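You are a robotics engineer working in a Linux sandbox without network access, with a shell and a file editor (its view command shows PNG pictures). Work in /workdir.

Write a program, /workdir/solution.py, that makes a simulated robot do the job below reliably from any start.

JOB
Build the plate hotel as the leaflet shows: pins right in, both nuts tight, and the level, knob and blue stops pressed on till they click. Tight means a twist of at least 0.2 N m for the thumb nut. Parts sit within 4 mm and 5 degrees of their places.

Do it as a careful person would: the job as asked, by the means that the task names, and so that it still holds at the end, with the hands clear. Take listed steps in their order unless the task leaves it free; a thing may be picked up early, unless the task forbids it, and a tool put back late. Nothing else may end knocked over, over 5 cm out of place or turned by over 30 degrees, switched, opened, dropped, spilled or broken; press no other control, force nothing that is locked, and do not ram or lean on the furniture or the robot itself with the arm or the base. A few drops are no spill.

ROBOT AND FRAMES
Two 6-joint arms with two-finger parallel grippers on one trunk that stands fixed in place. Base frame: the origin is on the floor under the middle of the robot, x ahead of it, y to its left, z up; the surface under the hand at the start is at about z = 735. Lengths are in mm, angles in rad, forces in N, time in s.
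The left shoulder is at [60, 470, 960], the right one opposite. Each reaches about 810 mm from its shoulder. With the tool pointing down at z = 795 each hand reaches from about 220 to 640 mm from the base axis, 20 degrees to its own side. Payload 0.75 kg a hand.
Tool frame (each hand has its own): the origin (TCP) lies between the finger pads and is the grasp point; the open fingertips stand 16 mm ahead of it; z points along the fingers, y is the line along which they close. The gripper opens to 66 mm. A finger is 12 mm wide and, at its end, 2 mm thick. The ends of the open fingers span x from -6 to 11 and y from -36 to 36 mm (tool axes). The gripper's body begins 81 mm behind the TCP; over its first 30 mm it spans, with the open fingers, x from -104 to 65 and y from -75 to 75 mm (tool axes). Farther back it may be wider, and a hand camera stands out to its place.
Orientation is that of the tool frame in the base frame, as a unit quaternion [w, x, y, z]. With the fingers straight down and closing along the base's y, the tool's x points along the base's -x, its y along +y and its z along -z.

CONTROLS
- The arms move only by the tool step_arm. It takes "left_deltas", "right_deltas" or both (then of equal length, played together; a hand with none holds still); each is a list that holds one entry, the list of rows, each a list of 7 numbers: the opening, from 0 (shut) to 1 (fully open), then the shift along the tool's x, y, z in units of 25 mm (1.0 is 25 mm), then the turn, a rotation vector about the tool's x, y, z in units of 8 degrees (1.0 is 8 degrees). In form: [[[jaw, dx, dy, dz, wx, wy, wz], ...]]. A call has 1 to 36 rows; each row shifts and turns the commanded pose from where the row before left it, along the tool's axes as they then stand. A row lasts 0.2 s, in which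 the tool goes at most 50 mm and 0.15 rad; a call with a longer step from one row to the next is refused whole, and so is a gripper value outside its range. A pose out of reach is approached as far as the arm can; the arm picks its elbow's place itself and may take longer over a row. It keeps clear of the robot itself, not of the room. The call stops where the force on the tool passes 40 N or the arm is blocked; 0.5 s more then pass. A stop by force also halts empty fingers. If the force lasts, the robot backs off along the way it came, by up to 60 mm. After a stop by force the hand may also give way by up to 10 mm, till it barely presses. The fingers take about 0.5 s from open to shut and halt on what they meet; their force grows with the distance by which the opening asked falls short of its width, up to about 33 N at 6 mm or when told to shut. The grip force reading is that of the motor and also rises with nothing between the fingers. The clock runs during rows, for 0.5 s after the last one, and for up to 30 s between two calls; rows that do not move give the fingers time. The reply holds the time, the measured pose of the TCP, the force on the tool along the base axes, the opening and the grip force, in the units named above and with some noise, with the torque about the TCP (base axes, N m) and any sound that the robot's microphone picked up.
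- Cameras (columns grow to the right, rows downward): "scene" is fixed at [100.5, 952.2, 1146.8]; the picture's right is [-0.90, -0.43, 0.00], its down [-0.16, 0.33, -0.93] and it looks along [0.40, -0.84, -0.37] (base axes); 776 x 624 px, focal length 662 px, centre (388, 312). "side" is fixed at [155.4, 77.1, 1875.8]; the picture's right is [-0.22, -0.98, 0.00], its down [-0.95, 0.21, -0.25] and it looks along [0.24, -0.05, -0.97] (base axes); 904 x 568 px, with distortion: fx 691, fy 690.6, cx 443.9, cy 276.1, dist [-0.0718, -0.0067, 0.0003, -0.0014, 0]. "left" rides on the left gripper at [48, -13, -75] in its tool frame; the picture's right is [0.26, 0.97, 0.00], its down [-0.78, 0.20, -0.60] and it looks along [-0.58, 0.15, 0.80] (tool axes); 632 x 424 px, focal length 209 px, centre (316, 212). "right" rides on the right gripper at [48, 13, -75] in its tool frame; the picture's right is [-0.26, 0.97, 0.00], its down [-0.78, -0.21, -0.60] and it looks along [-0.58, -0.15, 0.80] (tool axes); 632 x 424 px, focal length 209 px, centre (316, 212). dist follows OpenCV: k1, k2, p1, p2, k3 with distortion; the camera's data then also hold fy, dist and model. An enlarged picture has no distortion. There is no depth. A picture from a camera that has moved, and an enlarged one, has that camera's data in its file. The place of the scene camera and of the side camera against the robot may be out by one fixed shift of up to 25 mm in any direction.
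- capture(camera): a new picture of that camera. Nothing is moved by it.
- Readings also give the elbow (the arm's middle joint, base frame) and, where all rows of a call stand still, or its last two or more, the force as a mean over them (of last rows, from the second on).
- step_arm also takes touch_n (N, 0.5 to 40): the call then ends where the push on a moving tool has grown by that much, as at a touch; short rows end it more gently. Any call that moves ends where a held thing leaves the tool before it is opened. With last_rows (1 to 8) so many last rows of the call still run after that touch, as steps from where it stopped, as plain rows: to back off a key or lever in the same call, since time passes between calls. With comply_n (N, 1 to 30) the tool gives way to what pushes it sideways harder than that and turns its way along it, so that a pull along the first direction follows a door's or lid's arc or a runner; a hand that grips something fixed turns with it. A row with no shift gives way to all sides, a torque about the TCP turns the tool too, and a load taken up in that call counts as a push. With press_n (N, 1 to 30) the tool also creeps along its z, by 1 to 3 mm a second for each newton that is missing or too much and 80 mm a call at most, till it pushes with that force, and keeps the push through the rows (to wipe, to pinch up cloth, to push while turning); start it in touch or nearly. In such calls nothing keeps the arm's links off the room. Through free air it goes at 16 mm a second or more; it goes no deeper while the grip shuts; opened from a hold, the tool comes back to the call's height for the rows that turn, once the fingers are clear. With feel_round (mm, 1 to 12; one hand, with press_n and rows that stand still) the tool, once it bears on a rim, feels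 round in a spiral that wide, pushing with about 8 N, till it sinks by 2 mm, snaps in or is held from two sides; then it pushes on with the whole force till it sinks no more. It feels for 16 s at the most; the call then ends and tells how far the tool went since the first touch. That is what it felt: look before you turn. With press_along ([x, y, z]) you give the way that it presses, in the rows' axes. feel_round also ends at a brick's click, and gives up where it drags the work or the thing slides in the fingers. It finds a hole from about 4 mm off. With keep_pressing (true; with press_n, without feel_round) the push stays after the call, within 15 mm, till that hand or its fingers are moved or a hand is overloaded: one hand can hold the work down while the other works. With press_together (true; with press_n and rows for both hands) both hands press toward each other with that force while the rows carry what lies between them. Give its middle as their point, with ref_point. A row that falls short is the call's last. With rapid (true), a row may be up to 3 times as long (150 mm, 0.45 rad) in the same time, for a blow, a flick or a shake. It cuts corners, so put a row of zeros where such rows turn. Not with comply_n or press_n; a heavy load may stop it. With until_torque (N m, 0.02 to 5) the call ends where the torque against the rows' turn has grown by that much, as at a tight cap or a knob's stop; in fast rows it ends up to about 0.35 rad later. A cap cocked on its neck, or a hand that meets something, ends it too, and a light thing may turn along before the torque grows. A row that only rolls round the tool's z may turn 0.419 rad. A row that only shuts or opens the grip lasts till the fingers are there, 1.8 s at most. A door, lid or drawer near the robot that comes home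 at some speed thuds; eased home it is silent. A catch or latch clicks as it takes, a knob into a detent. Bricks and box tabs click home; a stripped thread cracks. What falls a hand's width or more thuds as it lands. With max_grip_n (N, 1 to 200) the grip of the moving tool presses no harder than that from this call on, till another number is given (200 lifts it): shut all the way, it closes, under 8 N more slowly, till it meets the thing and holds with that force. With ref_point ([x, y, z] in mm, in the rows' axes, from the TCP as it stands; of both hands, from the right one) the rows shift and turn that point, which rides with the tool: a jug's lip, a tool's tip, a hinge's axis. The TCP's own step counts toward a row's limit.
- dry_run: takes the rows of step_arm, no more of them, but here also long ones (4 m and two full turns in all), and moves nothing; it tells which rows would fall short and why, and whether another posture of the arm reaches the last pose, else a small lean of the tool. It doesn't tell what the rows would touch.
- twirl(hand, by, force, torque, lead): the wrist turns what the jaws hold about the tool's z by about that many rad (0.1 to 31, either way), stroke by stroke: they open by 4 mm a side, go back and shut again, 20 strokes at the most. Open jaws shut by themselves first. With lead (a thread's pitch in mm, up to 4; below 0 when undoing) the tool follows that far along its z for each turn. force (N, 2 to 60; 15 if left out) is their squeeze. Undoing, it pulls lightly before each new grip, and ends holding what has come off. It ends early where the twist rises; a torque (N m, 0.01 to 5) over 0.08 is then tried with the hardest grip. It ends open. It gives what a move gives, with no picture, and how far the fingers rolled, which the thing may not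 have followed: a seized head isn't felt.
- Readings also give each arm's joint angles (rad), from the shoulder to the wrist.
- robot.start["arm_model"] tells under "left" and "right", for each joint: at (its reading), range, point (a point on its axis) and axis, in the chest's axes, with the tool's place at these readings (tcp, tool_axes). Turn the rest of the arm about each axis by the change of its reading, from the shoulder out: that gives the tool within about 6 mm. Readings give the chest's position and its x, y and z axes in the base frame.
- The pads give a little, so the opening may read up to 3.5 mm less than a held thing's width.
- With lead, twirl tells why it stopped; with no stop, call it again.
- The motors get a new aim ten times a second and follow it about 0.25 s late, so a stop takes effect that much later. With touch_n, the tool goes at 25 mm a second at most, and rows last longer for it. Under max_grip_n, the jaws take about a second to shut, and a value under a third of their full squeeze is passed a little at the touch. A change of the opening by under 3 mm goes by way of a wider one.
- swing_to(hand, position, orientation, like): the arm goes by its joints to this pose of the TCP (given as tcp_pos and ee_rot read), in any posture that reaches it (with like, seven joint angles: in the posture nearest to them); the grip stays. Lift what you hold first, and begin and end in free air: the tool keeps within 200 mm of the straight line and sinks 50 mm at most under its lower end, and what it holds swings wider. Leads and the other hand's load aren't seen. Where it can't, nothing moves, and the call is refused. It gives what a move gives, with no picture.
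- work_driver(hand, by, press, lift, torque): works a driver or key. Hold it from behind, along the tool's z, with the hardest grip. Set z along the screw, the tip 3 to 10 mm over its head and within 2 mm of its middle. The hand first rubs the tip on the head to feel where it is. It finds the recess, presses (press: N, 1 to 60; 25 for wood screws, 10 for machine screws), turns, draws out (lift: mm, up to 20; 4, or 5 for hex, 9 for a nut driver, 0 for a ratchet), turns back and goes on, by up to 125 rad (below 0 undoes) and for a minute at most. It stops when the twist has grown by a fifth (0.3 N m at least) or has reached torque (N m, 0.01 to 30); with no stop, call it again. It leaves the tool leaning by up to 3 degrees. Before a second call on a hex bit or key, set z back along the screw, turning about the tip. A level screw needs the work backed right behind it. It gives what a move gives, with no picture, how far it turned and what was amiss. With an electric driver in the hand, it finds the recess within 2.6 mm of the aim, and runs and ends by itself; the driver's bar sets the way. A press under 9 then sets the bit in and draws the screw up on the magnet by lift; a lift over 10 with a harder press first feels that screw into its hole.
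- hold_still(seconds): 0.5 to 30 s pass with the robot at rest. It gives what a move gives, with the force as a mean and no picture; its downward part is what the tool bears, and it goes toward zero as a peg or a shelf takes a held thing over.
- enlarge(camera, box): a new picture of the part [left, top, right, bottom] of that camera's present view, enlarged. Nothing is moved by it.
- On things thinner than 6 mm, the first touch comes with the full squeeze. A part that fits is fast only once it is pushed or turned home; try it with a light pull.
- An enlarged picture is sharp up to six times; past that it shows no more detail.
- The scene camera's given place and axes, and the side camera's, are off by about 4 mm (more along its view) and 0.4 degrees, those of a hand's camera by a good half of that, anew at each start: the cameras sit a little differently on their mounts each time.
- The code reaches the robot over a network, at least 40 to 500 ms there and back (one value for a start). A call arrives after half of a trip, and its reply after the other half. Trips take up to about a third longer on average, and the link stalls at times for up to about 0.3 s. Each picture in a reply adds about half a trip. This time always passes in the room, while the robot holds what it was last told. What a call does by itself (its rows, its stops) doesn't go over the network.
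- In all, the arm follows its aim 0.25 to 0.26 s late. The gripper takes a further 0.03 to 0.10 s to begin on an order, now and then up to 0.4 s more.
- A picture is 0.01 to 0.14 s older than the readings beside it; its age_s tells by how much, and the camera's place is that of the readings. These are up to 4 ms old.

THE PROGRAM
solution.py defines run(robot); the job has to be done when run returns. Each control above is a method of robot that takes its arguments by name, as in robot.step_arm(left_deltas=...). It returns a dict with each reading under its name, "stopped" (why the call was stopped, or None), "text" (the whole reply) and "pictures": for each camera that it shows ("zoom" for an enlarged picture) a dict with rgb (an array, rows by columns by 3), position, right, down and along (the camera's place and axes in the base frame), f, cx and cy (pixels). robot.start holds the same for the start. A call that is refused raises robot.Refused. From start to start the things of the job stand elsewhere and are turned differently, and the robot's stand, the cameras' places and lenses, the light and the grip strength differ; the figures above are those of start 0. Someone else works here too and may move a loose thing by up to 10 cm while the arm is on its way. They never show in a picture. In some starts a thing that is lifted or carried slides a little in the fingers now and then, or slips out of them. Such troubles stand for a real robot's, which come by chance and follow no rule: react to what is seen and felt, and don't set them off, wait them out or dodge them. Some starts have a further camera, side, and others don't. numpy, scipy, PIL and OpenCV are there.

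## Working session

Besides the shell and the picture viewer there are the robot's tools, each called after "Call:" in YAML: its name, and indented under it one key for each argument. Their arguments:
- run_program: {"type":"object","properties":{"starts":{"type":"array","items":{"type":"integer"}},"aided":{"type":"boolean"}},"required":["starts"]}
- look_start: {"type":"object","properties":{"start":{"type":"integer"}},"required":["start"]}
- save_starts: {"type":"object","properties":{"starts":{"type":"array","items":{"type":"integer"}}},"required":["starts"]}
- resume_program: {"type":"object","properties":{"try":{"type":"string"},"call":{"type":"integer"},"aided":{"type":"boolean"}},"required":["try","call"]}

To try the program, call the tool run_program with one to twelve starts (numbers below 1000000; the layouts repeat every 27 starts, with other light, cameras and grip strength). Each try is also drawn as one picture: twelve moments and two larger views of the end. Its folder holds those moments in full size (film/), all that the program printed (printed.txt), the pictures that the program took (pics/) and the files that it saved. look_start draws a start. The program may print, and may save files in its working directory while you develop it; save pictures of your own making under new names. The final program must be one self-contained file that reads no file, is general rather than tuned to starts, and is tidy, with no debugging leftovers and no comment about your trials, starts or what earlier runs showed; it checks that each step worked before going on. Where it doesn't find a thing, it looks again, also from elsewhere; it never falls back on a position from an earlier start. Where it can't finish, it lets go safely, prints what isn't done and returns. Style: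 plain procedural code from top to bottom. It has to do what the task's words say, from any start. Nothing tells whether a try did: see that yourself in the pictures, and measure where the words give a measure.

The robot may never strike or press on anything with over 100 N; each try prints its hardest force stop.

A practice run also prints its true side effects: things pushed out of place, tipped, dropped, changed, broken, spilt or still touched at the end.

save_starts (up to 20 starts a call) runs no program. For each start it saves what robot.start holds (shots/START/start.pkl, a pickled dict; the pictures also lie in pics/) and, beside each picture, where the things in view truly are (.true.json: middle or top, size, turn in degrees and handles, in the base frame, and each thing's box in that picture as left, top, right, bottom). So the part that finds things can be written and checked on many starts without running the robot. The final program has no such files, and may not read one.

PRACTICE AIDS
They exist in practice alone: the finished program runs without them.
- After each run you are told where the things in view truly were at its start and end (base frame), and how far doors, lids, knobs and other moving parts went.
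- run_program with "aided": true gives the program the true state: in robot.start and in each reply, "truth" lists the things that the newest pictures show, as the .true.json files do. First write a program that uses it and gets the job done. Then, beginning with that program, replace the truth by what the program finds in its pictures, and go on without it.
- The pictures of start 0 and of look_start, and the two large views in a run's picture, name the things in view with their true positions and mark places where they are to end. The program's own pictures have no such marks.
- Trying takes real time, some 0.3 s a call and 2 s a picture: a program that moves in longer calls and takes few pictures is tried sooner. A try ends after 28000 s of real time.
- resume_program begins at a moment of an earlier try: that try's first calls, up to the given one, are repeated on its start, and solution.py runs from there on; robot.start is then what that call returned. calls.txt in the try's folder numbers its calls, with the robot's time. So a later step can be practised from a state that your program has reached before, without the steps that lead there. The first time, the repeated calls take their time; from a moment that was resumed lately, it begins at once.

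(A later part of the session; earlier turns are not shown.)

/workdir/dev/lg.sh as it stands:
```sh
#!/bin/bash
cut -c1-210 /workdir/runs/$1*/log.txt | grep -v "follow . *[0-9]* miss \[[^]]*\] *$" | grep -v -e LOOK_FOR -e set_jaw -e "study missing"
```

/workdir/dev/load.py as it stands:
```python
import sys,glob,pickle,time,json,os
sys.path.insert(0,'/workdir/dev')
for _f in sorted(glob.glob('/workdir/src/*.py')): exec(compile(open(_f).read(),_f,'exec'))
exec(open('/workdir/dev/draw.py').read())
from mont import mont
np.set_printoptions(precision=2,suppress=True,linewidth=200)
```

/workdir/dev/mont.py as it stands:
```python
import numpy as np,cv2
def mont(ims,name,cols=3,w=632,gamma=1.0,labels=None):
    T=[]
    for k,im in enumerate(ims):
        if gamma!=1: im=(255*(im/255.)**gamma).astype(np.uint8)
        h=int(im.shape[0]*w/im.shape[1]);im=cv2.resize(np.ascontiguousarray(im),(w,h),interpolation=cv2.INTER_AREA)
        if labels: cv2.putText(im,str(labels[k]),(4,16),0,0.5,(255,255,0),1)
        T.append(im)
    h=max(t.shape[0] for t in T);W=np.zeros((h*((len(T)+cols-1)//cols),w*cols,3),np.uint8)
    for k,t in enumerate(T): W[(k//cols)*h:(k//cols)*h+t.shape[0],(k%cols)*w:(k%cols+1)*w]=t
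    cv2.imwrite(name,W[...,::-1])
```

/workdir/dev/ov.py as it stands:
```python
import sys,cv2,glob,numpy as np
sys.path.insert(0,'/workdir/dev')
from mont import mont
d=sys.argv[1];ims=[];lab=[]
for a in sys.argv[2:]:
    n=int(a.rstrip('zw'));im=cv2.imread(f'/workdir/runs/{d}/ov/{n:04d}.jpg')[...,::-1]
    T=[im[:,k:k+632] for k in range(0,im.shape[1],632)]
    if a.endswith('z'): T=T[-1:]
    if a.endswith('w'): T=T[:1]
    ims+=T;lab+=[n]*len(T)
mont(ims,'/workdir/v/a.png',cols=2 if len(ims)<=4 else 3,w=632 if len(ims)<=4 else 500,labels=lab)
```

View /workdir/runs/028_start5/film.png

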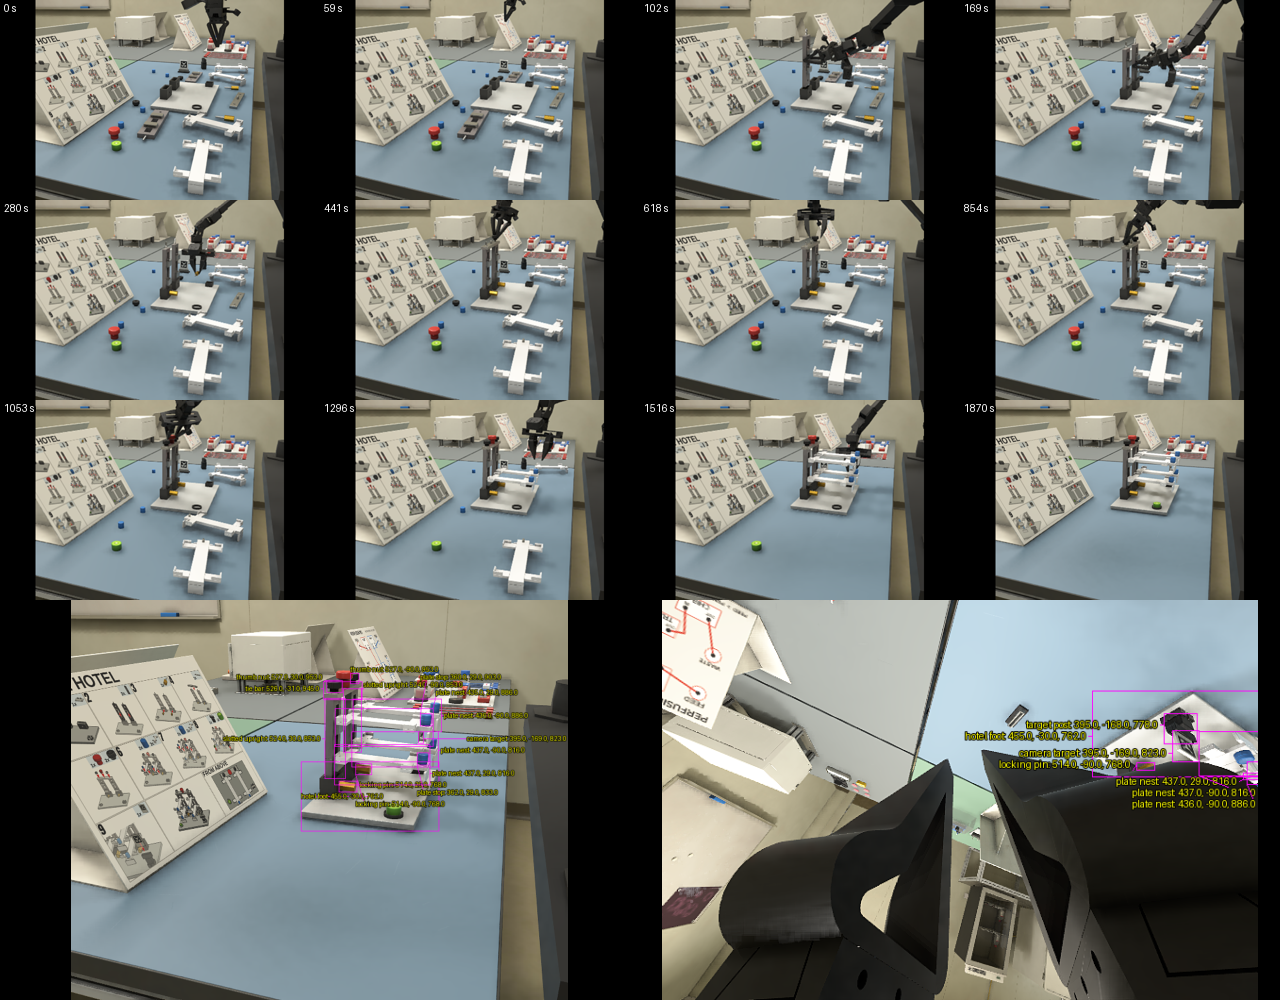

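```bash
cd /workdir; ls runs/028_start5 runs/028_start5/film; dev/lg.sh 028_start5 | grep -v "follow [lr] " | grep -E "PLAN|False|None|reply|LOOK_AGAIN|GIVE_UP|FAILED|STROKE|SCREW" | cut -c1-190 | head -100
```

```text
runs/028_start5:
calls.txt
ck_1045.pkl
ck_1074.pkl
ck_1107.pkl
ck_117.pkl
ck_151.pkl
ck_172.pkl
ck_205.pkl
ck_226.pkl
ck_259.pkl
ck_289.pkl
ck_32.pkl
ck_382.pkl
ck_426.pkl
ck_540.pkl
ck_569.pkl
ck_586.pkl
ck_602.pkl
ck_630.pkl
ck_64.pkl
ck_659.pkl
ck_701.pkl
ck_731.pkl
ck_763.pkl
ck_807.pkl
ck_838.pkl
ck_868.pkl
ck_897.pkl
ck_97.pkl
film
film.png
log.txt
moves.pkl
obs
ov
pics
printed.txt
solution.py

runs/028_start5/film:
00_0s.png
01_59s.png
02_102s.png
03_169s.png
04_280s.png
05_441s.png
06_618s.png
07_854s.png
08_1053s.png
09_1296s.png
10_1516s.png
11_1870s.png
[32 69]  SURVEY None
[32 69]  PLAN upright@[492. 261.] left -> [525.  26. 749.] | pick lean 22 az -86 cam low c 0.1+0.0 | put lean 68 az -0 cam top c 0.2+0.0 | total 0.5 0.1s
[58 114]    relax None w 49.6 off [-0.4 -0.1 -0.4] rot [-0.6  0.   0.1] w 49.6 F [-0.  0. -4.] Mz 0.01
[64 119]  RELEASE None
[64 119]  PLAN upright@[ 484. -329.] right -> [525. -95. 749.] | pick lean 22 az 89 cam low c 0.1+0.0 | put lean 68 az -0 cam top c 0.2+0.0 | total 0.5 0.0s
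[91 167]    relax None w 49.5 off [-0.9  1.2 -0.2] rot [0.2 0.  0.4] w 49.5 F [-2. -0. -2.] Mz -0.11
[97 172]  RELEASE None
[97 172]  PLAN pin@[292. 145.] left -> [449. 228. 743.] | pick lean 0 az 74 cam low c 0.0+0.0 | put lean 0 az 0 cam top c 0.0+0.0 | total 0.0 1.2s
[113 202]  relax None w 17.2 off [-2.   0.5 -0.4] rot [-0.1  0.4 -0.1] w 17.2 F [-2.  2.  0.] Mz 0.01
[117 205]  RELEASE None
[117 205]  PLAN pin@[451. 228.] left -> [512.  25. 769.] | pick lean 38 az -88 cam top c 0.4+0.1 | put lean 38 az -1 cam top c 0.1+0.9 | total 1.7 0.1s
[145 251]    relax None w 17.1 off [ 0.4  0.2 -1.7] rot [-0.1  0.2 -0.1] w 17.1 F [ 0. -1. -0.] Mz 0.09
[151 256]  RELEASE None
[151 256]  PLAN pin@[ 296. -193.] right -> [ 463. -262.  743.] | pick lean 0 az -122 cam top c 0.0+0.0 | put lean 0 az 0 cam top c 0.0+0.0 | total 0.0 1.2s
[168 287]  relax None w 17.1 off [-0.5  1.4  0.4] rot [ 0.5  0.4 -0. ] w 17.1 F [ 2.  1. -1.] Mz 0.01
[172 290]  RELEASE None
[172 290]  PLAN pin@[ 463. -261.] right -> [511. -95. 769.] | pick lean 37 az 88 cam top c 0.4+0.7 | put lean 38 az -1 cam top c 0.1+0.9 | total 2.4 0.0s
[199 335]    relax None w 17.0 off [ 0.1 -0.8 -0.1] rot [ 0.1  0.1 -0.2] w 17.0 F [ 2.  2. -3.] Mz 0.03
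[205 339]  RELEASE None
[205 339]  PLAN bar@[263. -48.] right -> [280.   3. 735.] | pick lean 7 az -98 cam top c 0.0+0.2 | put lean 8 az 95 cam top c 0.0+0.0 | total 0.2 1.3s
[222 368]  relax None w 25.4 off [0.2 1.7 0.7] rot [ 0.3 -0.2 -0.5] w 25.4 F [-0.  0. -4.] Mz -0.02
[226 372]  RELEASE None
[226 372]  PLAN bar@[282.   3.] right -> [524. -34. 935.] | pick lean 37 az 94 cam top c 0.7+0.0 | put lean 37 az 89 cam top c 0.1+0.0 | total 2.4 0.1s
[253 405]    relax None w 25.3 off [-0.8  0.1  0.7] rot [ 0.2 -0.3  0.5] w 25.3 F [-1. -0. -5.] Mz -0.05
[259 410]  RELEASE None
[259 410]  PLAN nut@[ 544. -274.] right -> [525. -94. 951.] | pick lean 23 az 120 cam low c 0.1+0.0 | put lean 22 az 45 cam low c 0.0+0.0 | total 0.9 0.3s
[283 445]    relax None w 24.3 off [ 0.  -1.4 -0.3] rot [ 0.1 -0.2  0. ] w 24.3 F [ 0. -0. -1.] Mz 0.01
[289 450]  RELEASE None
[289 450]  IS_DONE False
[289 450]   STROKE right 19 37.5
[292 454]    see upright False moved [0. 0. 0.] 0.0 n 25 0.52/18/2 0.54/18/0 0.52/16/3
[374 685]       reply step_arm stopped in row 9 (right hand): the torque grew by the amount asked; the commanded pose is now the measured one ['stopped in row 9 (right hand): the torque grew
[374 685]   bear_on False w 24.7 
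[380 697]       reply step_arm stopped in row 13 (right hand): the torque grew by the amount asked; the commanded pose is now the measured one ['stopped in row 13 (right hand): the torque gr
[380 697]   bear_on False w 24.4 
[382 701]  SCREW_DOWN None
[382 701]  PLAN nut@[614. 113.] left -> [524.  23. 951.] | pick lean 37 az -60 cam low c 0.3+0.0 | put lean 37 az -45 cam low c 0.0+0.0 | total 1.1 0.1s
[406 736]   relax None w 24.2 off [1.6 1.9 6.4] rot [0.1 0.7 0.5] w 24.2 F [-1.  0. -1.] Mz -0.01
[420 750]    relax None w 24.2 off [-0.2 -0.6 -0.2] rot [ 0.   0.  -0.1] w 24.2 F [ 1.  0. -1.] Mz 0.01
[426 755]  RELEASE None
[426 755]  IS_DONE False
[426 755]   STROKE left 14 37.5
[532 1015]       reply step_arm stopped in row 4 (left hand): the torque grew by the amount asked; the commanded pose is now the measured one ['stopped in row 4 (left hand): the torque grew 
[532 1015]   bear_on False w 24.3 
[538 1022]       reply step_arm stopped in row 3 (left hand): the torque grew by the amount asked; the commanded pose is now the measured one ['stopped in row 3 (left hand): the torque grew 
[538 1022]   bear_on False w 24.6 
[540 1026]  SCREW_DOWN None
[540 1026]  PLAN knob@[573. 363.] left -> [524. -36. 945.] | pick lean 45 az 75 cam low c 0.5+0.0 | put lean 45 az -45 cam low c 0.0+0.0 | total 0.5 0.1s
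[562 1055]        reply step_arm None ['heard: snap']
[563 1056]    relax None w 30.2 off [ 0.2 -0.5  0.6] rot [ 0.3 -0.1 -0.6] w 30.2 F [-1.  1. -2.] Mz 0.07
[569 1060]  RELEASE None
[580 1082]      relax None w 17.1 off [-0.2  0.8 -1.9] rot [-0.3 -0.3  0.2] w 17.1 F [-2. -2.  3.] Mz -0.02
[586 1086]    RELEASE None
[586 1086]  PRESS_IN_AGAIN None
[596 1109]      relax None w 17.2 off [ 0.   0.9 -2.2] rot [-0.2  0.   0.1] w 17.2 F [-3.  4.  0.] Mz 0.01
[602 1114]    RELEASE None
[602 1114]  PRESS_IN_AGAIN None
[602 1114]  PLAN nest@[319. 244.] left -> [431.  26. 798.] | pick lean 30 az 164 cam top c 0.2+0.0 | put lean 30 az -1 cam top c 0.1+0.0 | total 0.7 0.3s
[624 1151]    relax None w 29.3 off [-0.   1.1  0.6] rot [ 0.2 -0.1  0. ] w 29.3 F [ 1. -1. -3.] Mz -0.02
[630 1156]  RELEASE None
[630 1156]  PLAN nest@[ 327. -308.] right -> [430. -92. 800.] | pick lean 22 az -24 cam top c 0.3+0.0 | put lean 22 az -1 cam top c 0.0+0.2 | total 1.3 0.1s
[653 1192]    relax None w 29.6 off [0.  0.5 0.5] rot [ 0.1 -0.  -0.1] w 29.6 F [-0. -0. -1.] Mz 0.07
[659 1197]  RELEASE None
[659 1197]  PLAN stop@[585. 297.] left -> [357.  26. 826.] | pick lean 0 az -60 cam top c 0.0+0.0 | put lean 1 az 6 cam low c 0.0+0.4 | total 0.7 2.0s
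[681 1235]   relax None w 16.9 off [1.9 1.2 7. ] rot [ 0.8  0.4 -0. ] w 16.9 F [-1. -0. -0.] Mz 0.02
[694 1248]        reply step_arm None ['heard: snap']
[695 1250]    relax None w 16.9 off [ 0.6 -0.6 -1.1] rot [-0.1  0.  -0.1] w 16.9 F [-0.  1.  0.] Mz 0.02
[701 1254]  RELEASE None
[701 1254]  PLAN stop@[ 622. -309.] right -> [357. -92. 827.] | pick lean 8 az 30 cam low c 0.0+0.0 | put lean 8 az 67 cam low c 0.0+0.6 | total 0.9 0.9s
[724 1290]        reply step_arm None ['heard: snap']
[725 1291]    relax None w 17.0 off [ 0.4 -0.6 -3.9] rot [ 1.1 -0.7  0.4] w 17.0 F [0. 2. 3.] Mz -0.04
[731 1296]  RELEASE None
[731 1296]  PLAN nest@[318. 442.] left -> [432.  26. 868.] | pick lean 23 az 95 cam top c 0.2+0.0 | put lean 23 az -0 cam top c 0.0+0.0 | total 0.7 0.2s
[757 1338]    relax None w 29.5 off [ 0.1  1.2 -0.4] rot [ 0.2 -0.2 -0.1] w 29.5 F [-1.  2.  1.] Mz -0.02
[763 1344]  RELEASE None
[763 1344]  PLAN nest@[ 324. -509.] right -> [432. -92. 869.] | pick lean 0 az -98 cam top c 0.1+0.0 | put lean 0 az -37 cam low c 0.0+0.0 | total 1.0 0.1s
[788 1380]    relax None w 29.5 off [-0.  -0.8  5.1] rot [0.3 0.2 0.4] w 29.5 F [ 1.  0. -1.] Mz 0.15
[790 1380]   PUSH_HOME False
[801 1394]    relax None w 29.5 off [ 1.   0.5 -0.8] rot [ 0.4 -0.2  0.6] w 29.5 F [7. 6. 2.] Mz -0.03
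[807 1399]  RELEASE None
[807 1399]  PLAN stop@[567. 164.] left -> [357.  25. 894.] | pick lean 8 az -38 cam low c 0.0+0.0 | put lean 8 az -64 cam low c 0.0+0.6 | total 0.9 1.0s
[831 1436]        reply step_arm None ['heard: snap']
[832 1437]    relax None w 17.0 off [ 0.7 -0.5 -1.8] rot [ 0.2  0.2 -0.3] w 17.0 F [-3.  3.  2.] Mz 0.05
[838 1442]  RELEASE None
[838 1442]  PLAN stop@[ 718. -369.] right -> [357. -92. 896.] | pick lean 30 az 15 cam low c 0.3+0.0 | put lean 30 az 57 cam low c 0.0+0.8 | total 1.4 0.3s
[861 1477]        reply step_arm None ['heard: snap']
[862 1478]    relax None w 16.8 off [ 0.3 -0.5 -2.4] rot [0.2 0.2 0.4] w 16.8 F [3. 4. 2.] Mz 0.0
[868 1483]  RELEASE None
[868 1483]  PLAN post@[ 478. -542.] right -> [ 392. -172.  748.] | pick lean 30 az 114 cam low c 0.2+0.0 | put lean 30 az 89 cam low c 0.1+0.0 | total 0.5 0.2s
[891 1515]    relax None w 12.1 off [-0.8  0.8  1.7] rot [0.3 0.6 0.1] w 12.1 F [ 1. -0. -0.] Mz 0.07
[897 1520]  RELEASE None
[897 1520]  PLAN level@[539. 418.] left -> [394. 102. 748.] | pick lean 37 az 105 cam top c 0.3+0.0 | put lean 37 az -105 cam top c 0.1+1.0 | total 1.6 0.4s
[920 1556]       reply step_arm None ['heard: snap']
[921 1557]   relax None w 24.4 off [0.3 0.5 3.5] rot [-0.  -0.   0.4] w 24.4 F [-1. -1.  0.] Mz 0.03
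[924 1560]         reply step_arm None ['heard: pop']
[930 1566]       reply step_arm None ['heard: snap']
[931 1567]   relax None w 24.4 off [0.3 0.5 3.5] rot [0.1 0.4 0. ] w 24.4 F [-1.  1.  3.] Mz 0.04
[932 1585]      reply step_arm None ['the left tool went since the first touch: [0.4, 0.1, -0.4]']
[935 1587]         reply step_arm None ['heard: pop']
[940 1592]       reply step_arm None ['heard: snap']
```

```bash
cd /workdir; for r in 028_start5 028_start7; do ls -l --time-style=full-iso runs/$r/ck_*.pkl runs/$r/solution.py runs/$r/film.png -tr | awk '{print substr($7,1,8), $9}' | sed 's/.*\(..:..:..\) runs.*\//\1 /' | tr '\n' ' '; echo; awk '{print $2,$3,$4}' runs/$r/calls.txt | head -3; grep -c capture runs/$r/calls.txt;  grep -c enlarge runs/$r/calls.txt; ls runs/$r/pics | wc -l; done; dev/lg.sh 028_start5 | awk -F'[[ ]' '$2>=897 && $2<=945' | cut -c1-170; nproc; free -m
```

```text
00:00:00 film.png 18:54:44 solution.py 18:56:01 ck_32.pkl 18:56:57 ck_64.pkl 18:58:00 ck_97.pkl 18:58:40 ck_117.pkl 18:59:49 ck_151.pkl 19:00:36 ck_172.pkl 19:01:45 ck_205.pkl 19:02:26 ck_226.pkl 19:03:24 ck_259.pkl 19:04:17 ck_289.pkl 19:11:05 ck_382.pkl 19:12:22 ck_426.pkl 19:19:22 ck_540.pkl 19:20:21 ck_569.pkl 19:20:56 ck_586.pkl 19:21:33 ck_602.pkl 19:22:41 ck_630.pkl 19:23:51 ck_659.pkl 19:25:34 ck_701.pkl 19:26:47 ck_731.pkl 19:28:05 ck_763.pkl 19:29:54 ck_807.pkl 19:31:02 ck_838.pkl 19:32:05 ck_868.pkl 19:33:08 ck_897.pkl 19:45:13 ck_1045.pkl 19:46:16 ck_1074.pkl 19:47:42 ck_1107.pkl 
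3.3 s step_arm
5.5 s step_arm
5.8 s enlarge
200
217
842
00:00:00 film.png 18:54:44 solution.py 18:56:09 ck_32.pkl 18:57:02 ck_64.pkl 18:57:58 ck_96.pkl 18:58:39 ck_118.pkl 18:59:31 ck_150.pkl 19:00:13 ck_173.pkl 19:01:03 ck_203.pkl 19:01:54 ck_233.pkl 19:02:50 ck_265.pkl 19:09:42 ck_379.pkl 19:10:43 ck_412.pkl 19:16:15 ck_504.pkl 19:17:10 ck_535.pkl 19:17:43 ck_552.pkl 19:18:22 ck_570.pkl 19:19:40 ck_599.pkl 19:20:53 ck_631.pkl 19:22:02 ck_662.pkl 19:23:14 ck_694.pkl 19:25:01 ck_743.pkl 19:26:13 ck_774.pkl 19:27:26 ck_806.pkl 19:30:03 ck_865.pkl 19:31:17 ck_899.pkl 19:37:29 ck_1002.pkl 19:39:02 ck_1037.pkl 
3.2 s step_arm
5.1 s step_arm
5.2 s enlarge
184
201
778
[897 1520]   see post True moved [-0.1 -0.4  0.2] 0.6 n 233 0.76/185/3 0.76/187/1 0.78/188/0
[897 1520]  RELEASE None
[897 1520]  IS_DONE True
[897 1520]  CHECKPOINT 897 level
[897 1520]  PLAN level@[539. 418.] left -> [394. 102. 748.] | pick lean 37 az 105 cam top c 0.3+0.0 | put lean 37 az -105 cam top c 0.1+1.0 | total 1.6 0.4s
[901 1529]    see level True moved [ 0.6 -0.9 -0.1] 1.5 n 69 0.96/58/0 0.91/56/1 0.94/57/0
[906 1537]   GRASP True
[909 1539]   see level True moved [-0.1  0.8 -0.1] 4.2 n 37 0.68/30/2 0.89/35/2 0.91/34/1
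[909 1539]  TAKE True
[910 1546]    follow l  26 miss [-0.3  1.4 -0.4] off [-1.7 -0.3 33.5] rot [ 0.3 -0.3  0.2] w 24.4 F [-3.  2.  2.] Mz -0.03
[910 1546]  CARRY True
[912 1546]  see level True moved [ 0.  0. -0.] 0.1 n 37 0.92/38/0 0.85/34/1 0.94/36/1
[912 1546]  see foot True moved [-0.7  2.1 -0.5] 0.3 n 95 0.97/94/1 0.97/94/1 0.97/94/1
[913 1549]    follow l  3 miss [ 0.6 -0.7  0.5] off [ 0.6  0.7 17.4] rot [-0.2 -0.2 -0.3] w 24.4 F [ 1. -0.  1.] Mz -0.13
[915 1549]   see level True moved [0.5 0.7 2.5] 4.9 n 37 0.89/37/0 0.85/34/1 0.95/42/1
[915 1549]   see foot True moved [-0.2 -0.   0.2] 0.2 n 91 0.97/74/1 0.97/74/1 0.99/75/1
[916 1551]    follow l  1 miss [ 2.   1.  -0.6] off [-0.8  2.1 13.2] rot [-0.3  0.2  0.3] w 24.4 F [ 2. -0.  2.] Mz 0.05
[917 1552]    follow l  1 miss [-2.3  0.1 -0.6] off [-0.1 -2.5  9.4] rot [ 0.2  0.  -0.3] w 24.4 F [-3.  2.  2.] Mz 0.05
[918 1553]    follow l  1 miss [ 0.9 -0.9  0.5] off [0.9 0.9 9.6] rot [-0.1  0.1 -0.2] w 24.4 F [-4.  2.  1.] Mz 0.02
[919 1554]    follow l  1 miss [-0.3  0.1 -0.5] off [-0.1 -0.4  8.8] rot [0.2 0.  0.1] w 24.4 F [ 4. -2. -3.] Mz -0.11
[920 1556]       reply step_arm None ['heard: snap']
[920 1556]   bear_on True w 24.4 off [0.4 0.6 3.4] rot [-0.1  0.1  0.4] w 24.4 F [-7.  6. 10.] Mz -0.08
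[921 1557]   relax None w 24.4 off [0.3 0.5 3.5] rot [-0.  -0.   0.4] w 24.4 F [-1. -1.  0.] Mz 0.03
[923 1557]   see level True moved [0.  0.  0.2] 0.1 n 28 0.96/34/0 0.90/34/0 0.93/33/1
[923 1557]   see foot True moved [0.3 0.1 0.3] 0.1 n 80 0.95/78/1 0.97/79/1 0.97/79/1
[924 1560]         reply step_arm None ['heard: pop']
[924 1560]    follow l  2 miss [-0.4 -0.   0.2] off [ 0.  -0.3 17.2] rot [ 0.  -0.2  0.3] w 24.4 F [ 3. -2. -4.] Mz 0.08
[926 1560]   see level True moved [-0. -0. -0.] 0.1 n 40 1.00/43/0 0.93/42/0 0.97/43/0
[926 1560]   see foot True moved [-0.  -0.4  0. ] 0.1 n 73 0.96/74/1 0.96/74/1 0.97/76/1
[927 1562]    follow l  1 miss [ 0.7 -0.5  0.8] off [ 0.5  0.8 13.2] rot [-0.2  0.  -0. ] w 24.4 F [-4.  3.  1.] Mz 0.09
[928 1563]    follow l  1 miss [ 0.5 -0.4  1.7] off [ 0.4  0.5 11.6] rot [-0.2  0.1 -0.1] w 24.4 F [-1.  0.  2.] Mz -0.09
[929 1564]    follow l  1 miss [-0.3  0.4 -0.5] off [-0.5 -0.4  9. ] rot [ 0.2 -0.   0. ] w 24.4 F [0. 0. 1.] Mz -0.07
[930 1566]       reply step_arm None ['heard: snap']
[930 1566]   bear_on True w 24.4 off [0.3 0.7 3.3] rot [0.  0.4 0.1] w 24.4 F [-8.  9. 14.] Mz -0.04
[931 1567]   relax None w 24.4 off [0.3 0.5 3.5] rot [0.1 0.4 0. ] w 24.4 F [-1.  1.  3.] Mz 0.04
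[932 1585]      reply step_arm None ['the left tool went since the first touch: [0.4, 0.1, -0.4]']
[934 1585]   see level True moved [0.  0.  0.1] 0.1 n 28 1.00/34/0 0.96/34/0 0.96/34/0
[934 1585]   see foot True moved [ 0.   0.3 -0.3] 0.1 n 83 0.95/82/0 0.96/83/0 0.95/82/0
[935 1587]         reply step_arm None ['heard: pop']
[935 1587]    follow l  2 miss [ -0.    1.7 -11.7] off [-1.4  0.7  5.3] rot [ 0.6 -0.3 -0.3] w 24.4 F [  5. -10.  -6.] Mz 0.11
[937 1587]   see level True moved [ 0.  -0.   0.2] 0.1 n 41 0.88/40/3 0.97/40/1 1.00/37/1
[937 1587]   see foot True moved [ 0.1 -0.1  0.2] 0.0 n 87 0.98/74/1 0.98/75/1 0.94/73/0
[938 1590]    follow l  1 miss [-0.2  1.9 -0.2] off [-1.4  0.8  5.2] rot [0.4 0.1 0.4] w 24.4 F [ 0. -6.  2.] Mz -0.09
[939 1591]    follow l  1 miss [-0.   1.8 -0.1] off [-1.4  1.1  4.8] rot [ 0.1 -0.1  0.3] w 24.4 F [-3. -3.  3.] Mz -0.07
[940 1592]       reply step_arm None ['heard: snap']
[940 1592]   bear_on True w 24.4 off [-0.2  0.7  3.5] rot [-0.   0.2 -0.1] w 24.4 F [-9.  4. 11.] Mz 0.0
[941 1594]   relax None w 24.4 off [-0.2  0.4  3.5] rot [ 0.1  0.1 -0.2] w 24.4 F [-2. -5. -1.] Mz 0.0
[943 1594]   see level True moved [ 0.  -0.   0.1] 0.0 n 29 1.00/35/0 1.00/35/0 1.00/36/1
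[943 1594]   see foot True moved [ 0.  -0.1 -0.1] 0.0 n 84 0.95/79/0 0.95/79/0 0.95/80/0
[944 1596]         reply step_arm None ['heard: pop']
[944 1596]    follow l  2 miss [ 9.4 10.  -1.8] off [-11.4   9.   15. ] rot [-0.1 -0.6  0.8] w 24.4 F [ 4. -3. -4.] Mz 0.07
2
               total        used        free      shared  buff/cache   available
Mem:            3987         306        3604          13         300        3680
Swap:              0           0           0
```

```bash
cd /workdir; dev/lg.sh 028_start5 | awk -F'[[ ]' '$2>=1025' | grep -v "follow [lr] " | cut -c1-170 | head -70; cat dev/dims2.py
```

```text
[1025 1743]   see level True moved [0. 0. 0.] 0.1 n 39 0.95/41/0 0.95/40/0 0.95/41/0
[1025 1743]   see foot True moved [-0.   0.3  0.2] 0.0 n 70 0.93/59/1 0.93/57/0 0.91/57/0
[1028 1748]   bear_on True w 24.0 off [2.5 1.  7.7] rot [-0.7  0.4 -0.4] w 24.0 F [-5.  7. 15.] Mz -0.18
[1029 1749]        reply step_arm None ['heard: snap']
[1029 1749]   relax None w 23.9 off [0.6 1.  3.2] rot [-0.5  0.1 -0.4] w 23.9 F [-0.  1. -0.] Mz 0.09
[1030 1767]      reply step_arm None ['the left tool went since the first touch: [0.0, 0.1, -0.3]']
[1032 1767]   see level True moved [-0.  -0.1  0.5] 0.2 n 37 1.00/41/1 1.00/42/0 1.00/43/0
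[1032 1767]   see foot True moved [-0.2 -0.1 -0.1] 0.1 n 87 0.91/65/0 0.93/64/0 0.92/64/0
[1033 1770]         reply step_arm None ['heard: pop']
[1034 1771]  INSERT False
[1035 1776]   CARRY True
[1037 1776]   see level True moved [-0.1  0.2 -0.5] 1.6 n 38 1.00/40/4 0.89/39/1 0.84/37/0
[1040 1782]   bear_on True w 24.0 off [ 1.1 -0.3  2.4] rot [-0.2 -0.2 -0.3] w 24.0 F [-4.  3. 10.] Mz 0.03
[1041 1783]   relax None w 24.0 off [ 1.5 -0.3  2.5] rot [-0.2 -0.3 -0.3] w 24.0 F [ 1. -1.  2.] Mz 0.01
[1045 1786]    see level True moved [ 0.3  0.9 -0.2] 0.1 n 49 0.98/47/0 0.98/47/0 0.98/47/0
[1045 1786]   RELEASE None
[1045 1786]  GIVE_UP None
[1045 1786]  CHECKPOINT 1045 level
[1045 1786]  PLAN level@[394. 232.] left -> [393. 102. 748.] | pick lean 45 az -152 cam low c 0.4+0.0 | put lean 45 az -105 cam low c 0.1+1.2 | total 1.8 0.5s
[1048 1793]    see level True moved [ 0.4  0.5 -0.5] 0.0 n 70 0.89/59/1 0.90/59/0 0.90/59/0
[1051 1798]   GRASP True
[1054 1801]   see level True moved [-4.2 -2.6 -1.1] 1.2 n 46 0.89/37/16 0.85/39/7 0.90/45/2
[1054 1801]  TAKE True
[1055 1805]  CARRY True
[1057 1805]  see level True moved [0. 0. 0.] 0.3 n 48 0.77/43/0 0.81/44/0 0.83/44/0
[1057 1805]  see foot True moved [ 0.9 -0.8  1.4] 0.5 n 277 0.81/268/3 0.81/268/3 0.80/267/3
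[1060 1808]   see level True moved [0.  0.2 0. ] 0.2 n 49 0.84/46/2 0.90/47/2 0.92/47/1
[1060 1808]   see foot True moved [ 0.1 -0.2  0. ] 0.1 n 224 0.85/221/1 0.83/222/1 0.84/223/0
[1064 1814]   bear_on True w 24.2 off [ 2.  -0.5  1. ] rot [-0.   0.2  0.1] w 24.2 F [-4.  2.  2.] Mz -0.09
[1066 1814]   see level True moved [0.9 4.4 1.3] 1.0 n 21 0.81/27/0 0.74/27/0 0.88/31/2
[1066 1814]   see foot True moved [0.1 0.1 0.3] 0.1 n 187 0.87/159/1 0.88/159/1 0.87/160/0
[1067 1816]        reply step_arm None ['heard: snap']
[1067 1816]    bear_on True w 24.3 off [-2.1 -0.1  0.3] rot [0.6 0.  0.4] w 24.3 F [-4.  7. 10.] Mz -0.07
[1068 1818]    relax None w 24.3 off [-2.2 -0.3  0.4] rot [0.8 0.1 0.5] w 24.3 F [-1.  2.  2.] Mz 0.08
[1070 1818]    see level True moved [0.9 6.3 1.7] 0.8 n 23 0.91/30/0 0.91/29/0 0.61/40/5
[1070 1818]    see foot True moved [ 0.1 -0.3  0.1] 0.1 n 171 0.82/140/1 0.83/140/1 0.82/140/0
[1070 1818]   PUSH_HOME True
[1070 1818]  INSERT True
[1074 1822]   see level True moved [-0.3  0.1  0.8] 0.4 n 38 0.92/39/3 0.92/39/3 0.87/39/1
[1074 1822]  RELEASE None
[1074 1822]  IS_DONE True
[1074 1822]  CHECKPOINT 1074 target
[1074 1822]  PLAN target@[ 566. -427.] right -> [ 391. -172.  793.] | pick lean 8 az -5 cam low c 0.0+0.0 | put lean 8 az 89 cam low c 0.0+0.0 | total 0.1 0.1s
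[1078 1831]    see target True moved [-2.3 -0.5 -1. ] 0.1 n 271 0.89/234/1 0.89/234/1 0.89/234/0
[1081 1837]   GRASP True
[1084 1839]   see target True moved [-0.1 -0.  -0.3] 0.4 n 104 0.88/102/1 0.88/102/1 0.84/100/0
[1084 1839]  TAKE True
[1085 1844]  CARRY True
[1087 1844]  see target True moved [ 0.  -0.1  0.2] 0.2 n 106 0.91/98/3 0.92/100/1 0.72/84/7
[1087 1844]  see post True moved [-0.4 -1.   0.6] 0.2 n 123 0.86/117/2 0.90/120/1 0.92/107/1
[1090 1847]   see target True moved [-0.  -0.   0.1] 0.1 n 106 0.91/100/1 0.92/101/0 0.93/103/0
[1090 1847]   see post True moved [-0.1 -0.3  0.2] 0.1 n 133 0.78/117/1 0.79/118/0 0.78/119/0
[1095 1855]   bear_on True w 3.0 off [-0.3  0.3  7.9] rot [-0.3 -0.2 -0.1] w 3.0 F [-1.  1.  2.] Mz -0.02
[1097 1855]   see target True moved [ 0.  -0.   0.1] 0.0 n 103 0.91/103/0 0.91/102/0 0.69/85/1
[1097 1855]   see post True moved [ 0.1 -0.5  0.2] 0.0 n 145 0.81/117/1 0.82/117/0 0.84/112/0
[1098 1857]    bear_on True w 3.0 off [ 0.4 -1.1  0.3] rot [ 0.  -0.1 -0.2] w 3.0 F [2. 1. 2.] Mz 0.01
[1099 1859]    press True w 3.0 off [-1.4  0.8 -0.6] rot [-0.4 -0.5 -0. ] w 3.0 F [-0.  0.  1.] Mz -0.05
[1100 1860]    relax None w 3.0 off [-1.7  2.2  0.2] rot [-0.7 -0.7  0.1] w 3.0 F [-1. -2. -0.] Mz 0.04
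[1102 1860]    see target True moved [ 0.6  2.4 -0.2] 3.0 n 67 0.90/77/0 0.93/80/0 0.96/86/2
[1102 1860]    see post True moved [-1.3 -1.   0.9] 3.3 n 160 0.72/91/8 0.56/71/6 0.89/106/1
[1102 1860]   PUSH_HOME True
[1102 1860]  INSERT True
[1106 1865]   see target True moved [-1.3  3.5 -0.1] 1.8 n 127 0.53/50/4 0.70/67/3 0.85/65/11
[1106 1865]  RELEASE None
[1106 1865]  IS_DONE True
[1107 1870]  CHECKPOINT 1107 end
exec(open('dev/load.py').read())
def rawpic(f):
    d=json.load(open(f+'.json'));d['rgb']=cv2.imread(f+'.png')[...,::-1].copy();return d
def loadck(f):
    vars(room).update(pickle.load(open('runs/'+f,'rb')))
def vis(shape,p,T,bl):
    eye=inv(T)[:3,3];S=facing_edges(shape,eye);X=apply(T,S[:,:3])
    own=sight_blocked(shape,eye,S[:,:3])
    keep=in_picture(p,X)&~(own&(S[:,12:13]!=np.arange(own.shape[1]))).any(1)&unhidden(X,bl)
    return S,keep
def refine(m,D,obs,fixed=(),iters=(4,3,2,2,1.5,1.5,1,1,1),sd=1.5,ps=(3,3,3,.02,.02,.02)):
    D=dict(D);D0=dict(D);keys=[k for k in D if k not in fixed]
    O=[[o[0],o[1],o[1],o[2] if len(o)>2 else ()] for o in obs]
    for w0 in iters:
        s0=make_shape(m(Record(**D)));sk=[]
        for k in keys:
            s=make_shape(m(Record(**{**D,k:D[k]+1e-4})))
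            if len(s.all_samples)!=len(s0.all_samples): s=make_shape(m(Record(**{**D,k:D[k]-1e-4})));s.sg=-1
            else: s.sg=1
            s.samples=s.all_samples[s0.kept];sk.append(s)
        H=np.eye(len(keys))/sd**2;g=-np.array([D[k]-D0[k] for k in keys])/sd**2;back=[]
        for o in O:
            p,T,T0,bl=o;width=w0*max(1,p.f/norm(T[:3,3])/4)
            S,keep=vis(s0,p,T,bl);eye=inv(T)[:3,3]
            dP=np.zeros((len(S),3,len(keys)))
            for j,s in enumerate(sk):
                S2=facing_edges(s,eye)
                if len(S2)==len(S): dP[:,:,j]=(S2[:,:3]-S[:,:3])/1e-4*s.sg
            S=S[keep];dP=dP[keep]
            R=np.c_[S[:,:6],S[:,13],np.zeros((len(S),2))]
            J,miss,wt,us=edge_equations([p],R,T,width)
            Jd=np.einsum('ni,nik->nk',J[:,:3],dP);w=wt/(1.5*width)**2
            Bp=np.diag(1/np.array(ps)**2)
            A=(J.T*w)@J+Bp;B=(J.T*w)@Jd;b=J.T@(w*miss)-Bp@twist_of(inv(T0)@T)
            H+=(Jd.T*w)@Jd-B.T@inv(A)@B;g+=Jd.T@(w*miss)-B.T@inv(A)@b;back.append((A,B,b,(wt>0.4).mean()))
        x=np.linalg.solve(H,g)
        for k,v in zip(keys,x): D[k]+=v
        for o,(A,B,b,_) in zip(O,back): o[1]=o[1]@twist_pose(np.linalg.solve(A,b-B@x))
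    sig=np.sqrt(np.diag(inv(H)))
    print(' '.join(f'{k}={D[k]:.1f}({s:.1f})' for k,s in zip(keys,sig)),np.array([b[3] for b in back]))
    for o in O: print('  moved',twist_of(inv(o[2])@o[1]))
    s=make_shape(m(Record(**D)))
    return [draw([o[0]],[([(s,np.eye(4))],o[1],o[3])],s=1) for o in O]

def loadobs(pat):
    out=[]
    for f in sorted(glob.glob('runs/'+pat)):
        png,fl,c,Z,bl,r=pickle.load(open(f,'rb'))
        p=make_picture(dict(rgb=cv2.imdecode(png,1),f=fl,cx=c[0]+.5,cy=c[1]+.5,right=EX,down=EY,along=EZ,position=(0,0,0)))
        out.append((p,Z,[(KINDS[k].shape if isinstance(k,str) else FINGERS[k],T,m) for k,T,m in bl if k is not None],f))
    return out
```

```bash
cd /workdir; dev/lg.sh 028_start7 | grep -v "follow [lr] " | grep -E "PLAN|False|reply|LOOK_AGAIN|GIVE_UP|FAILED|STROKE|SCREW" | sed 's/stopped in row.*/STOP/; s/ | pick.*| total/ total/' | cut -c1-130 | head -90
```

```text
[32 73]  PLAN upright@[485. 282.] left -> [530.  32. 749.] total 0.5 0.1s
[64 118]  PLAN upright@[ 483. -331.] right -> [530. -88. 749.] total 0.5 0.1s
[96 166]  PLAN pin@[303. 125.] left -> [538. 463. 743.] total 0.0 1.5s
[118 200]  PLAN pin@[539. 462.] left -> [516.  32. 769.] total 1.9 0.1s
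[150 239]  PLAN pin@[ 268. -150.] right -> [ 583. -386.  743.] total 0.0 0.7s
[173 272]  PLAN pin@[ 587. -384.] right -> [516. -88. 769.] total 2.8 0.0s
[203 305]  PLAN bar@[263. -21.] right -> [529. -28. 935.] total 2.6 0.1s
[233 338]  PLAN nut@[572. 185.] left -> [530.  31. 951.] total 1.1 0.3s
[265 376]  IS_DONE False
[265 376]   STROKE left 14 37.5
[371 625]       reply step_arm STOP
[371 625]   bear_on False w 24.1 
[377 632]       reply step_arm STOP
[377 632]   bear_on False w 25.1 
[379 636]  SCREW_DOWN None
[379 636]  PLAN nut@[ 608. -148.] right -> [530. -88. 951.] total 1.2 0.1s
[412 678]  IS_DONE False
[412 678]   STROKE right 18 37.5
[494 892]       reply step_arm STOP
[494 892]   bear_on False w 25.1 
[502 902]       reply step_arm STOP
[502 902]   bear_on False w 24.3 
[504 904]  SCREW_DOWN None
[504 904]  PLAN knob@[608. 400.] left -> [529. -28. 944.] total 0.5 0.1s
[528 936]        reply step_arm None ['heard: snap']
[570 989]  PLAN nest@[346. 400.] left -> [436.  32. 798.] total 0.7 0.3s
[599 1032]  PLAN nest@[ 337. -278.] right -> [436. -87. 800.] total 1.6 0.1s
[631 1077]  PLAN stop@[569. 230.] left -> [361.  30. 824.] total 0.7 1.8s
[655 1113]        reply step_arm None ['heard: snap']
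[662 1118]  PLAN stop@[ 565. -268.] right -> [361. -88. 824.] total 0.7 1.4s
[687 1155]        reply step_arm None ['heard: snap']
[694 1160]  PLAN nest@[ 333. -422.] right -> [435. -89. 867.] total 0.8 0.2s
[743 1212]  PLAN nest@[331. 226.] left -> [438.  28. 868.] total 0.9 0.2s
[774 1254]  PLAN stop@[614. 136.] left -> [361.  31. 894.] total 1.2 0.5s
[799 1288]        reply step_arm None ['heard: snap']
[806 1294]  PLAN stop@[ 770. -382.] right -> [363. -89. 894.] total 2.8 0.2s
[855 1360]      reply step_arm STOP
[865 1367]  PLAN post@[ 322. -544.] right -> [ 397. -167.  748.] total 0.6 0.3s
[899 1415]  PLAN level@[620. 523.] left -> [398. 106. 748.] total 1.7 0.5s
[921 1447]       reply step_arm None ['heard: snap']
[925 1450]         reply step_arm None ['heard: pop']
[930 1455]       reply step_arm None ['heard: snap']
[932 1474]      reply step_arm None ['the left tool went since the first touch: [-0.6, 0.8, -0.5]']
[935 1476]         reply step_arm None ['heard: pop']
[940 1480]       reply step_arm None ['heard: snap']
[944 1483]         reply step_arm None ['heard: pop']
[950 1488]       reply step_arm None ['heard: snap']
[952 1500]      reply step_arm STOP
[955 1502]         reply step_arm None ['heard: pop']
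[960 1507]       reply step_arm None ['heard: snap']
[964 1510]         reply step_arm None ['heard: pop']
[969 1514]       reply step_arm None ['heard: snap']
[971 1533]      reply step_arm None ['the left tool went since the first touch: [0.0, 0.1, -0.3]']
[974 1535]         reply step_arm None ['heard: pop']
[980 1542]       reply step_arm None ['heard: snap']
[984 1545]         reply step_arm None ['heard: pop']
[992 1560]      reply step_arm STOP
[1002 1568]  PLAN target@[ 478. -498.] right -> [ 396. -165.  793.] total 0.1 0.1s
[1021 1601]   see post False moved [-0. -0.  0.] 0.0 n 190 0.59/111/3 0.58/112/1 0.58/94/4
```

```bash
cd /workdir; dev/lg.sh 028_start7 | awk -F'[[ ]' '($2>=806 && $2<=865) || ($2>=984 && $2<=1002)' | grep -v -e "follow [lr] " -e "see foot" -e "see nest"| cut -c1-230; dev/lg.sh 028_start7 | awk -F'[[ ]' '($2>=1018)' | grep -v -e "follow [lr] " | cut -c1-150
```

```text
[806 1294]   see stop True moved [ 0.7 -0.5  1.6] 0.4 n 56 1.00/42/6 1.00/41/1 1.00/42/0
[806 1294]  RELEASE None
[806 1294]  IS_DONE True
[806 1294]  IS_DONE True
[806 1294]  IS_DONE True
[806 1294]  CHECKPOINT 806 stop
[806 1294]  PLAN stop@[ 770. -382.] right -> [363. -89. 894.] | pick lean 45 az 15 cam low c 1.4+0.1 | put lean 44 az 118 cam low c 0.1+0.9 | total 2.8 0.2s
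[810 1303]    see stop True moved [-0.2 -0.8 -0.6] 2.2 n 54 1.00/40/0 1.00/40/0 1.00/41/0
[813 1307]   GRASP True
[816 1309]   see stop True moved [-0.1  0.1 -0.6] 0.3 n 33 0.91/22/1 0.97/23/0 0.97/22/0
[816 1309]  TAKE True
[817 1316]  CARRY True
[819 1316]  see stop True moved [-0.1  0.  -0. ] 0.3 n 33 0.97/24/1 1.00/24/0 1.00/24/0
[822 1318]   see stop True moved [-0.1  0.  -0. ] 0.3 n 33 0.94/24/1 1.00/24/0 1.00/24/0
[825 1322]   bear_on True w 16.0 off [-0.5  0.8  5.6] rot [ 0.1  0.2 -0.4] w 16.0 F [-0. -2.  6.] Mz 0.1
[827 1322]   see stop True moved [-0.  0. -0.] 0.1 n 33 1.00/23/0 1.00/23/0 1.00/23/0
[830 1325]   see stop True moved [-0.  0. -0.] 0.2 n 33 1.00/24/0 1.00/24/0 1.00/24/0
[833 1329]   bear_on True w 16.0 off [-0.5  0.7  6.8] rot [ 0.   0.1 -0.3] w 16.0 F [-1. -4.  6.] Mz 0.08
[835 1329]   see stop True moved [-0.  0. -0.] 0.2 n 33 0.97/23/0 1.00/23/0 1.00/23/0
[838 1331]   see stop True moved [-0.  0. -0.] 0.1 n 33 1.00/24/0 1.00/24/0 1.00/24/0
[842 1337]   bear_on True w 16.0 off [-0.8  1.7  7.3] rot [ 0.1  0.2 -0.1] w 16.0 F [-2. -3.  5.] Mz 0.01
[843 1338]   relax None w 16.0 off [-0.5  1.5  7.5] rot [-0.2  0.3 -0.3] w 16.0 F [-1. -1.  2.] Mz -0.08
[845 1338]   see stop True moved [-0.  0. -0.] 0.1 n 33 0.97/22/0 0.97/23/0 0.97/23/0
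[848 1340]   see stop True moved [-0.  0. -0.] 0.1 n 33 1.00/24/0 1.00/24/0 1.00/25/0
[853 1347]   bear_on True w 16.0 off [-1.9  0.3  7.2] rot [ 0.3  0.2 -0.4] w 16.0 F [-1. -2.  6.] Mz 0.09
[854 1348]   relax None w 16.0 off [-1.8  0.2  7.5] rot [ 0.1  0.4 -0.5] w 16.0 F [3. 1. 3.] Mz 0.11
[855 1360]      reply step_arm stopped in row 1 (right hand): it sank and bears again, or is held from two sides; the commanded pose is now the measured one ['the right tool went since the first touch: [-0.2, -
[857 1360]   see stop True moved [-0.   0.1 -0. ] 0.0 n 16 1.00/12/0 1.00/12/0 1.00/12/0
[858 1362]    bear_on True w 16.0 off [ 0.9  0.5 -0.4] rot [ 0.1  0.3 -0.1] w 16.0 F [-4. -6.  5.] Mz -0.13
[859 1363]    relax None w 16.0 off [ 0.9  0.4 -0.1] rot [-0.   0.4 -0.1] w 16.0 F [ 0. -1.  4.] Mz -0.03
[861 1363]    see stop True moved [-0.   0.1  0. ] 0.1 n 19 1.00/14/1 0.94/13/1 0.94/12/0
[861 1363]   PUSH_HOME True
[861 1363]  INSERT True
[865 1367]   see stop True moved [ 0.7 -0.6  2.8] 2.0 n 53 0.94/35/11 1.00/38/2 0.98/39/1
[865 1367]  RELEASE None
[865 1367]  IS_DONE True
[865 1367]  IS_DONE True
[865 1367]  IS_DONE True
[865 1367]  IS_DONE True
[865 1367]  CHECKPOINT 865 post
[865 1367]  PLAN post@[ 322. -544.] right -> [ 397. -167.  748.] | pick lean 30 az -150 cam low c 0.3+0.0 | put lean 30 az 89 cam low c 0.1+0.0 | total 0.6 0.3s
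[984 1545]         reply step_arm None ['heard: pop']
[986 1545]   see level True moved [-0.1  0.1 -0.1] 0.5 n 51 0.90/48/3 0.94/49/2 0.94/49/1
[990 1551]   bear_on True w 24.5 off [ 2.5 -0.2  4. ] rot [-0.1  0.3 -0.3] w 24.5 F [-4.  2. 10.] Mz -0.07
[991 1552]   relax None w 24.5 off [2.8 0.1 4. ] rot [-0.3  0.3 -0.3] w 24.5 F [ 2. -1.  5.] Mz -0.06
[992 1560]      reply step_arm stopped in row 1 (left hand): it sank and bears again, or is held from two sides; the commanded pose is now the measured one ['the left tool went since the first touch: [-0.9, 1.8
[994 1560]   see level True moved [ 0. -0.  0.] 0.1 n 36 0.97/37/0 0.89/35/0 0.95/38/1
[995 1562]    bear_on True w 24.5 off [1.2 0.4 2.8] rot [-0.2  0.3 -0.6] w 24.5 F [-7.  6. 11.] Mz 0.03
[996 1563]    relax None w 24.5 off [1.2 0.3 2.8] rot [-0.2  0.2 -0.7] w 24.5 F [2. 1. 3.] Mz -0.04
[998 1563]    see level True moved [ 0.2 -0.4  0.7] 3.0 n 36 0.86/37/0 0.95/37/1 0.97/39/1
[998 1563]   PUSH_HOME True
[998 1563]  INSERT True
[1002 1568]   see level True moved [0.2 0.2 0.3] 0.2 n 33 1.00/36/1 1.00/36/1 0.94/38/3
[1002 1568]  RELEASE None
[1002 1568]  IS_DONE True
[1002 1568]  CHECKPOINT 1002 target
[1002 1568]  PLAN target@[ 478. -498.] right -> [ 396. -165.  793.] | pick lean 8 az -148 cam low c 0.0+0.0 | put lean 8 az 92 cam low c 0.0+0.0 | total 0.1 0.1s
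[1018 1598]  see target True moved [ 0.   0.2 -0.3] 0.2 n 83 0.98/84/2 0.96/83/1 0.98/83/1
[1018 1598]  see post True moved [-1.8 -2.6  0.4] 0.3 n 128 0.68/98/2 0.69/101/2 0.46/108/5
[1021 1601]   see target True moved [-0.  -0.   0.1] 0.1 n 83 0.98/83/1 0.96/83/0 0.96/84/0
[1021 1601]   see post False moved [-0. -0.  0.] 0.0 n 190 0.59/111/3 0.58/112/1 0.58/94/4
[1025 1606]   bear_on True w 2.6 off [-1.1  0.5  8.7] rot [-0.   0.1 -0. ] w 2.6 F [-1.  0.  2.] Mz 0.05
[1027 1606]   see target True moved [ 0.   0.2 -0.2] 0.1 n 83 0.98/81/1 0.98/82/1 0.71/69/11
[1027 1606]   see post True moved [0.2 1.6 0.4] 0.5 n 176 0.86/149/6 0.88/151/3 0.72/114/4
[1028 1609]    bear_on True w 2.6 off [-0.3  0.9 -1.1] rot [ 0.1  0.  -0. ] w 2.6 F [ 1. -0.  2.] Mz 0.04
[1029 1610]    press True w 2.6 off [-0.  -0.4 -2. ] rot [-0.  -0.1  0.1] w 2.6 F [-2.  0.  2.] Mz 0.01
[1030 1611]    relax None w 2.6 off [-0.1 -0.8 -2.1] rot [-0.1 -0.1  0.1] w 2.6 F [ 2.  2. -0.] Mz 0.01
[1032 1611]    see target True moved [ 0.   0.  -0.1] 0.1 n 47 0.85/53/1 0.87/54/0 0.41/36/8
[1032 1611]    see post True moved [-0.5  0.3  0.2] 0.3 n 162 0.84/137/5 0.82/137/1 0.89/134/0
[1032 1611]   PUSH_HOME True
[1032 1611]  INSERT True
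[1036 1615]   see target True moved [0.6 1.  0.1] 1.1 n 138 0.94/128/6 0.95/130/1 0.95/126/0
[1036 1615]  RELEASE None
[1036 1615]  IS_DONE True
[1037 1620]  CHECKPOINT 1037 end
```

```bash
cd /workdir; python dev/ov.py 028_start5 901z 909z 912z 923z 1045z 1074z 1087z 1102z 1106z
```

```text
(no output)
```

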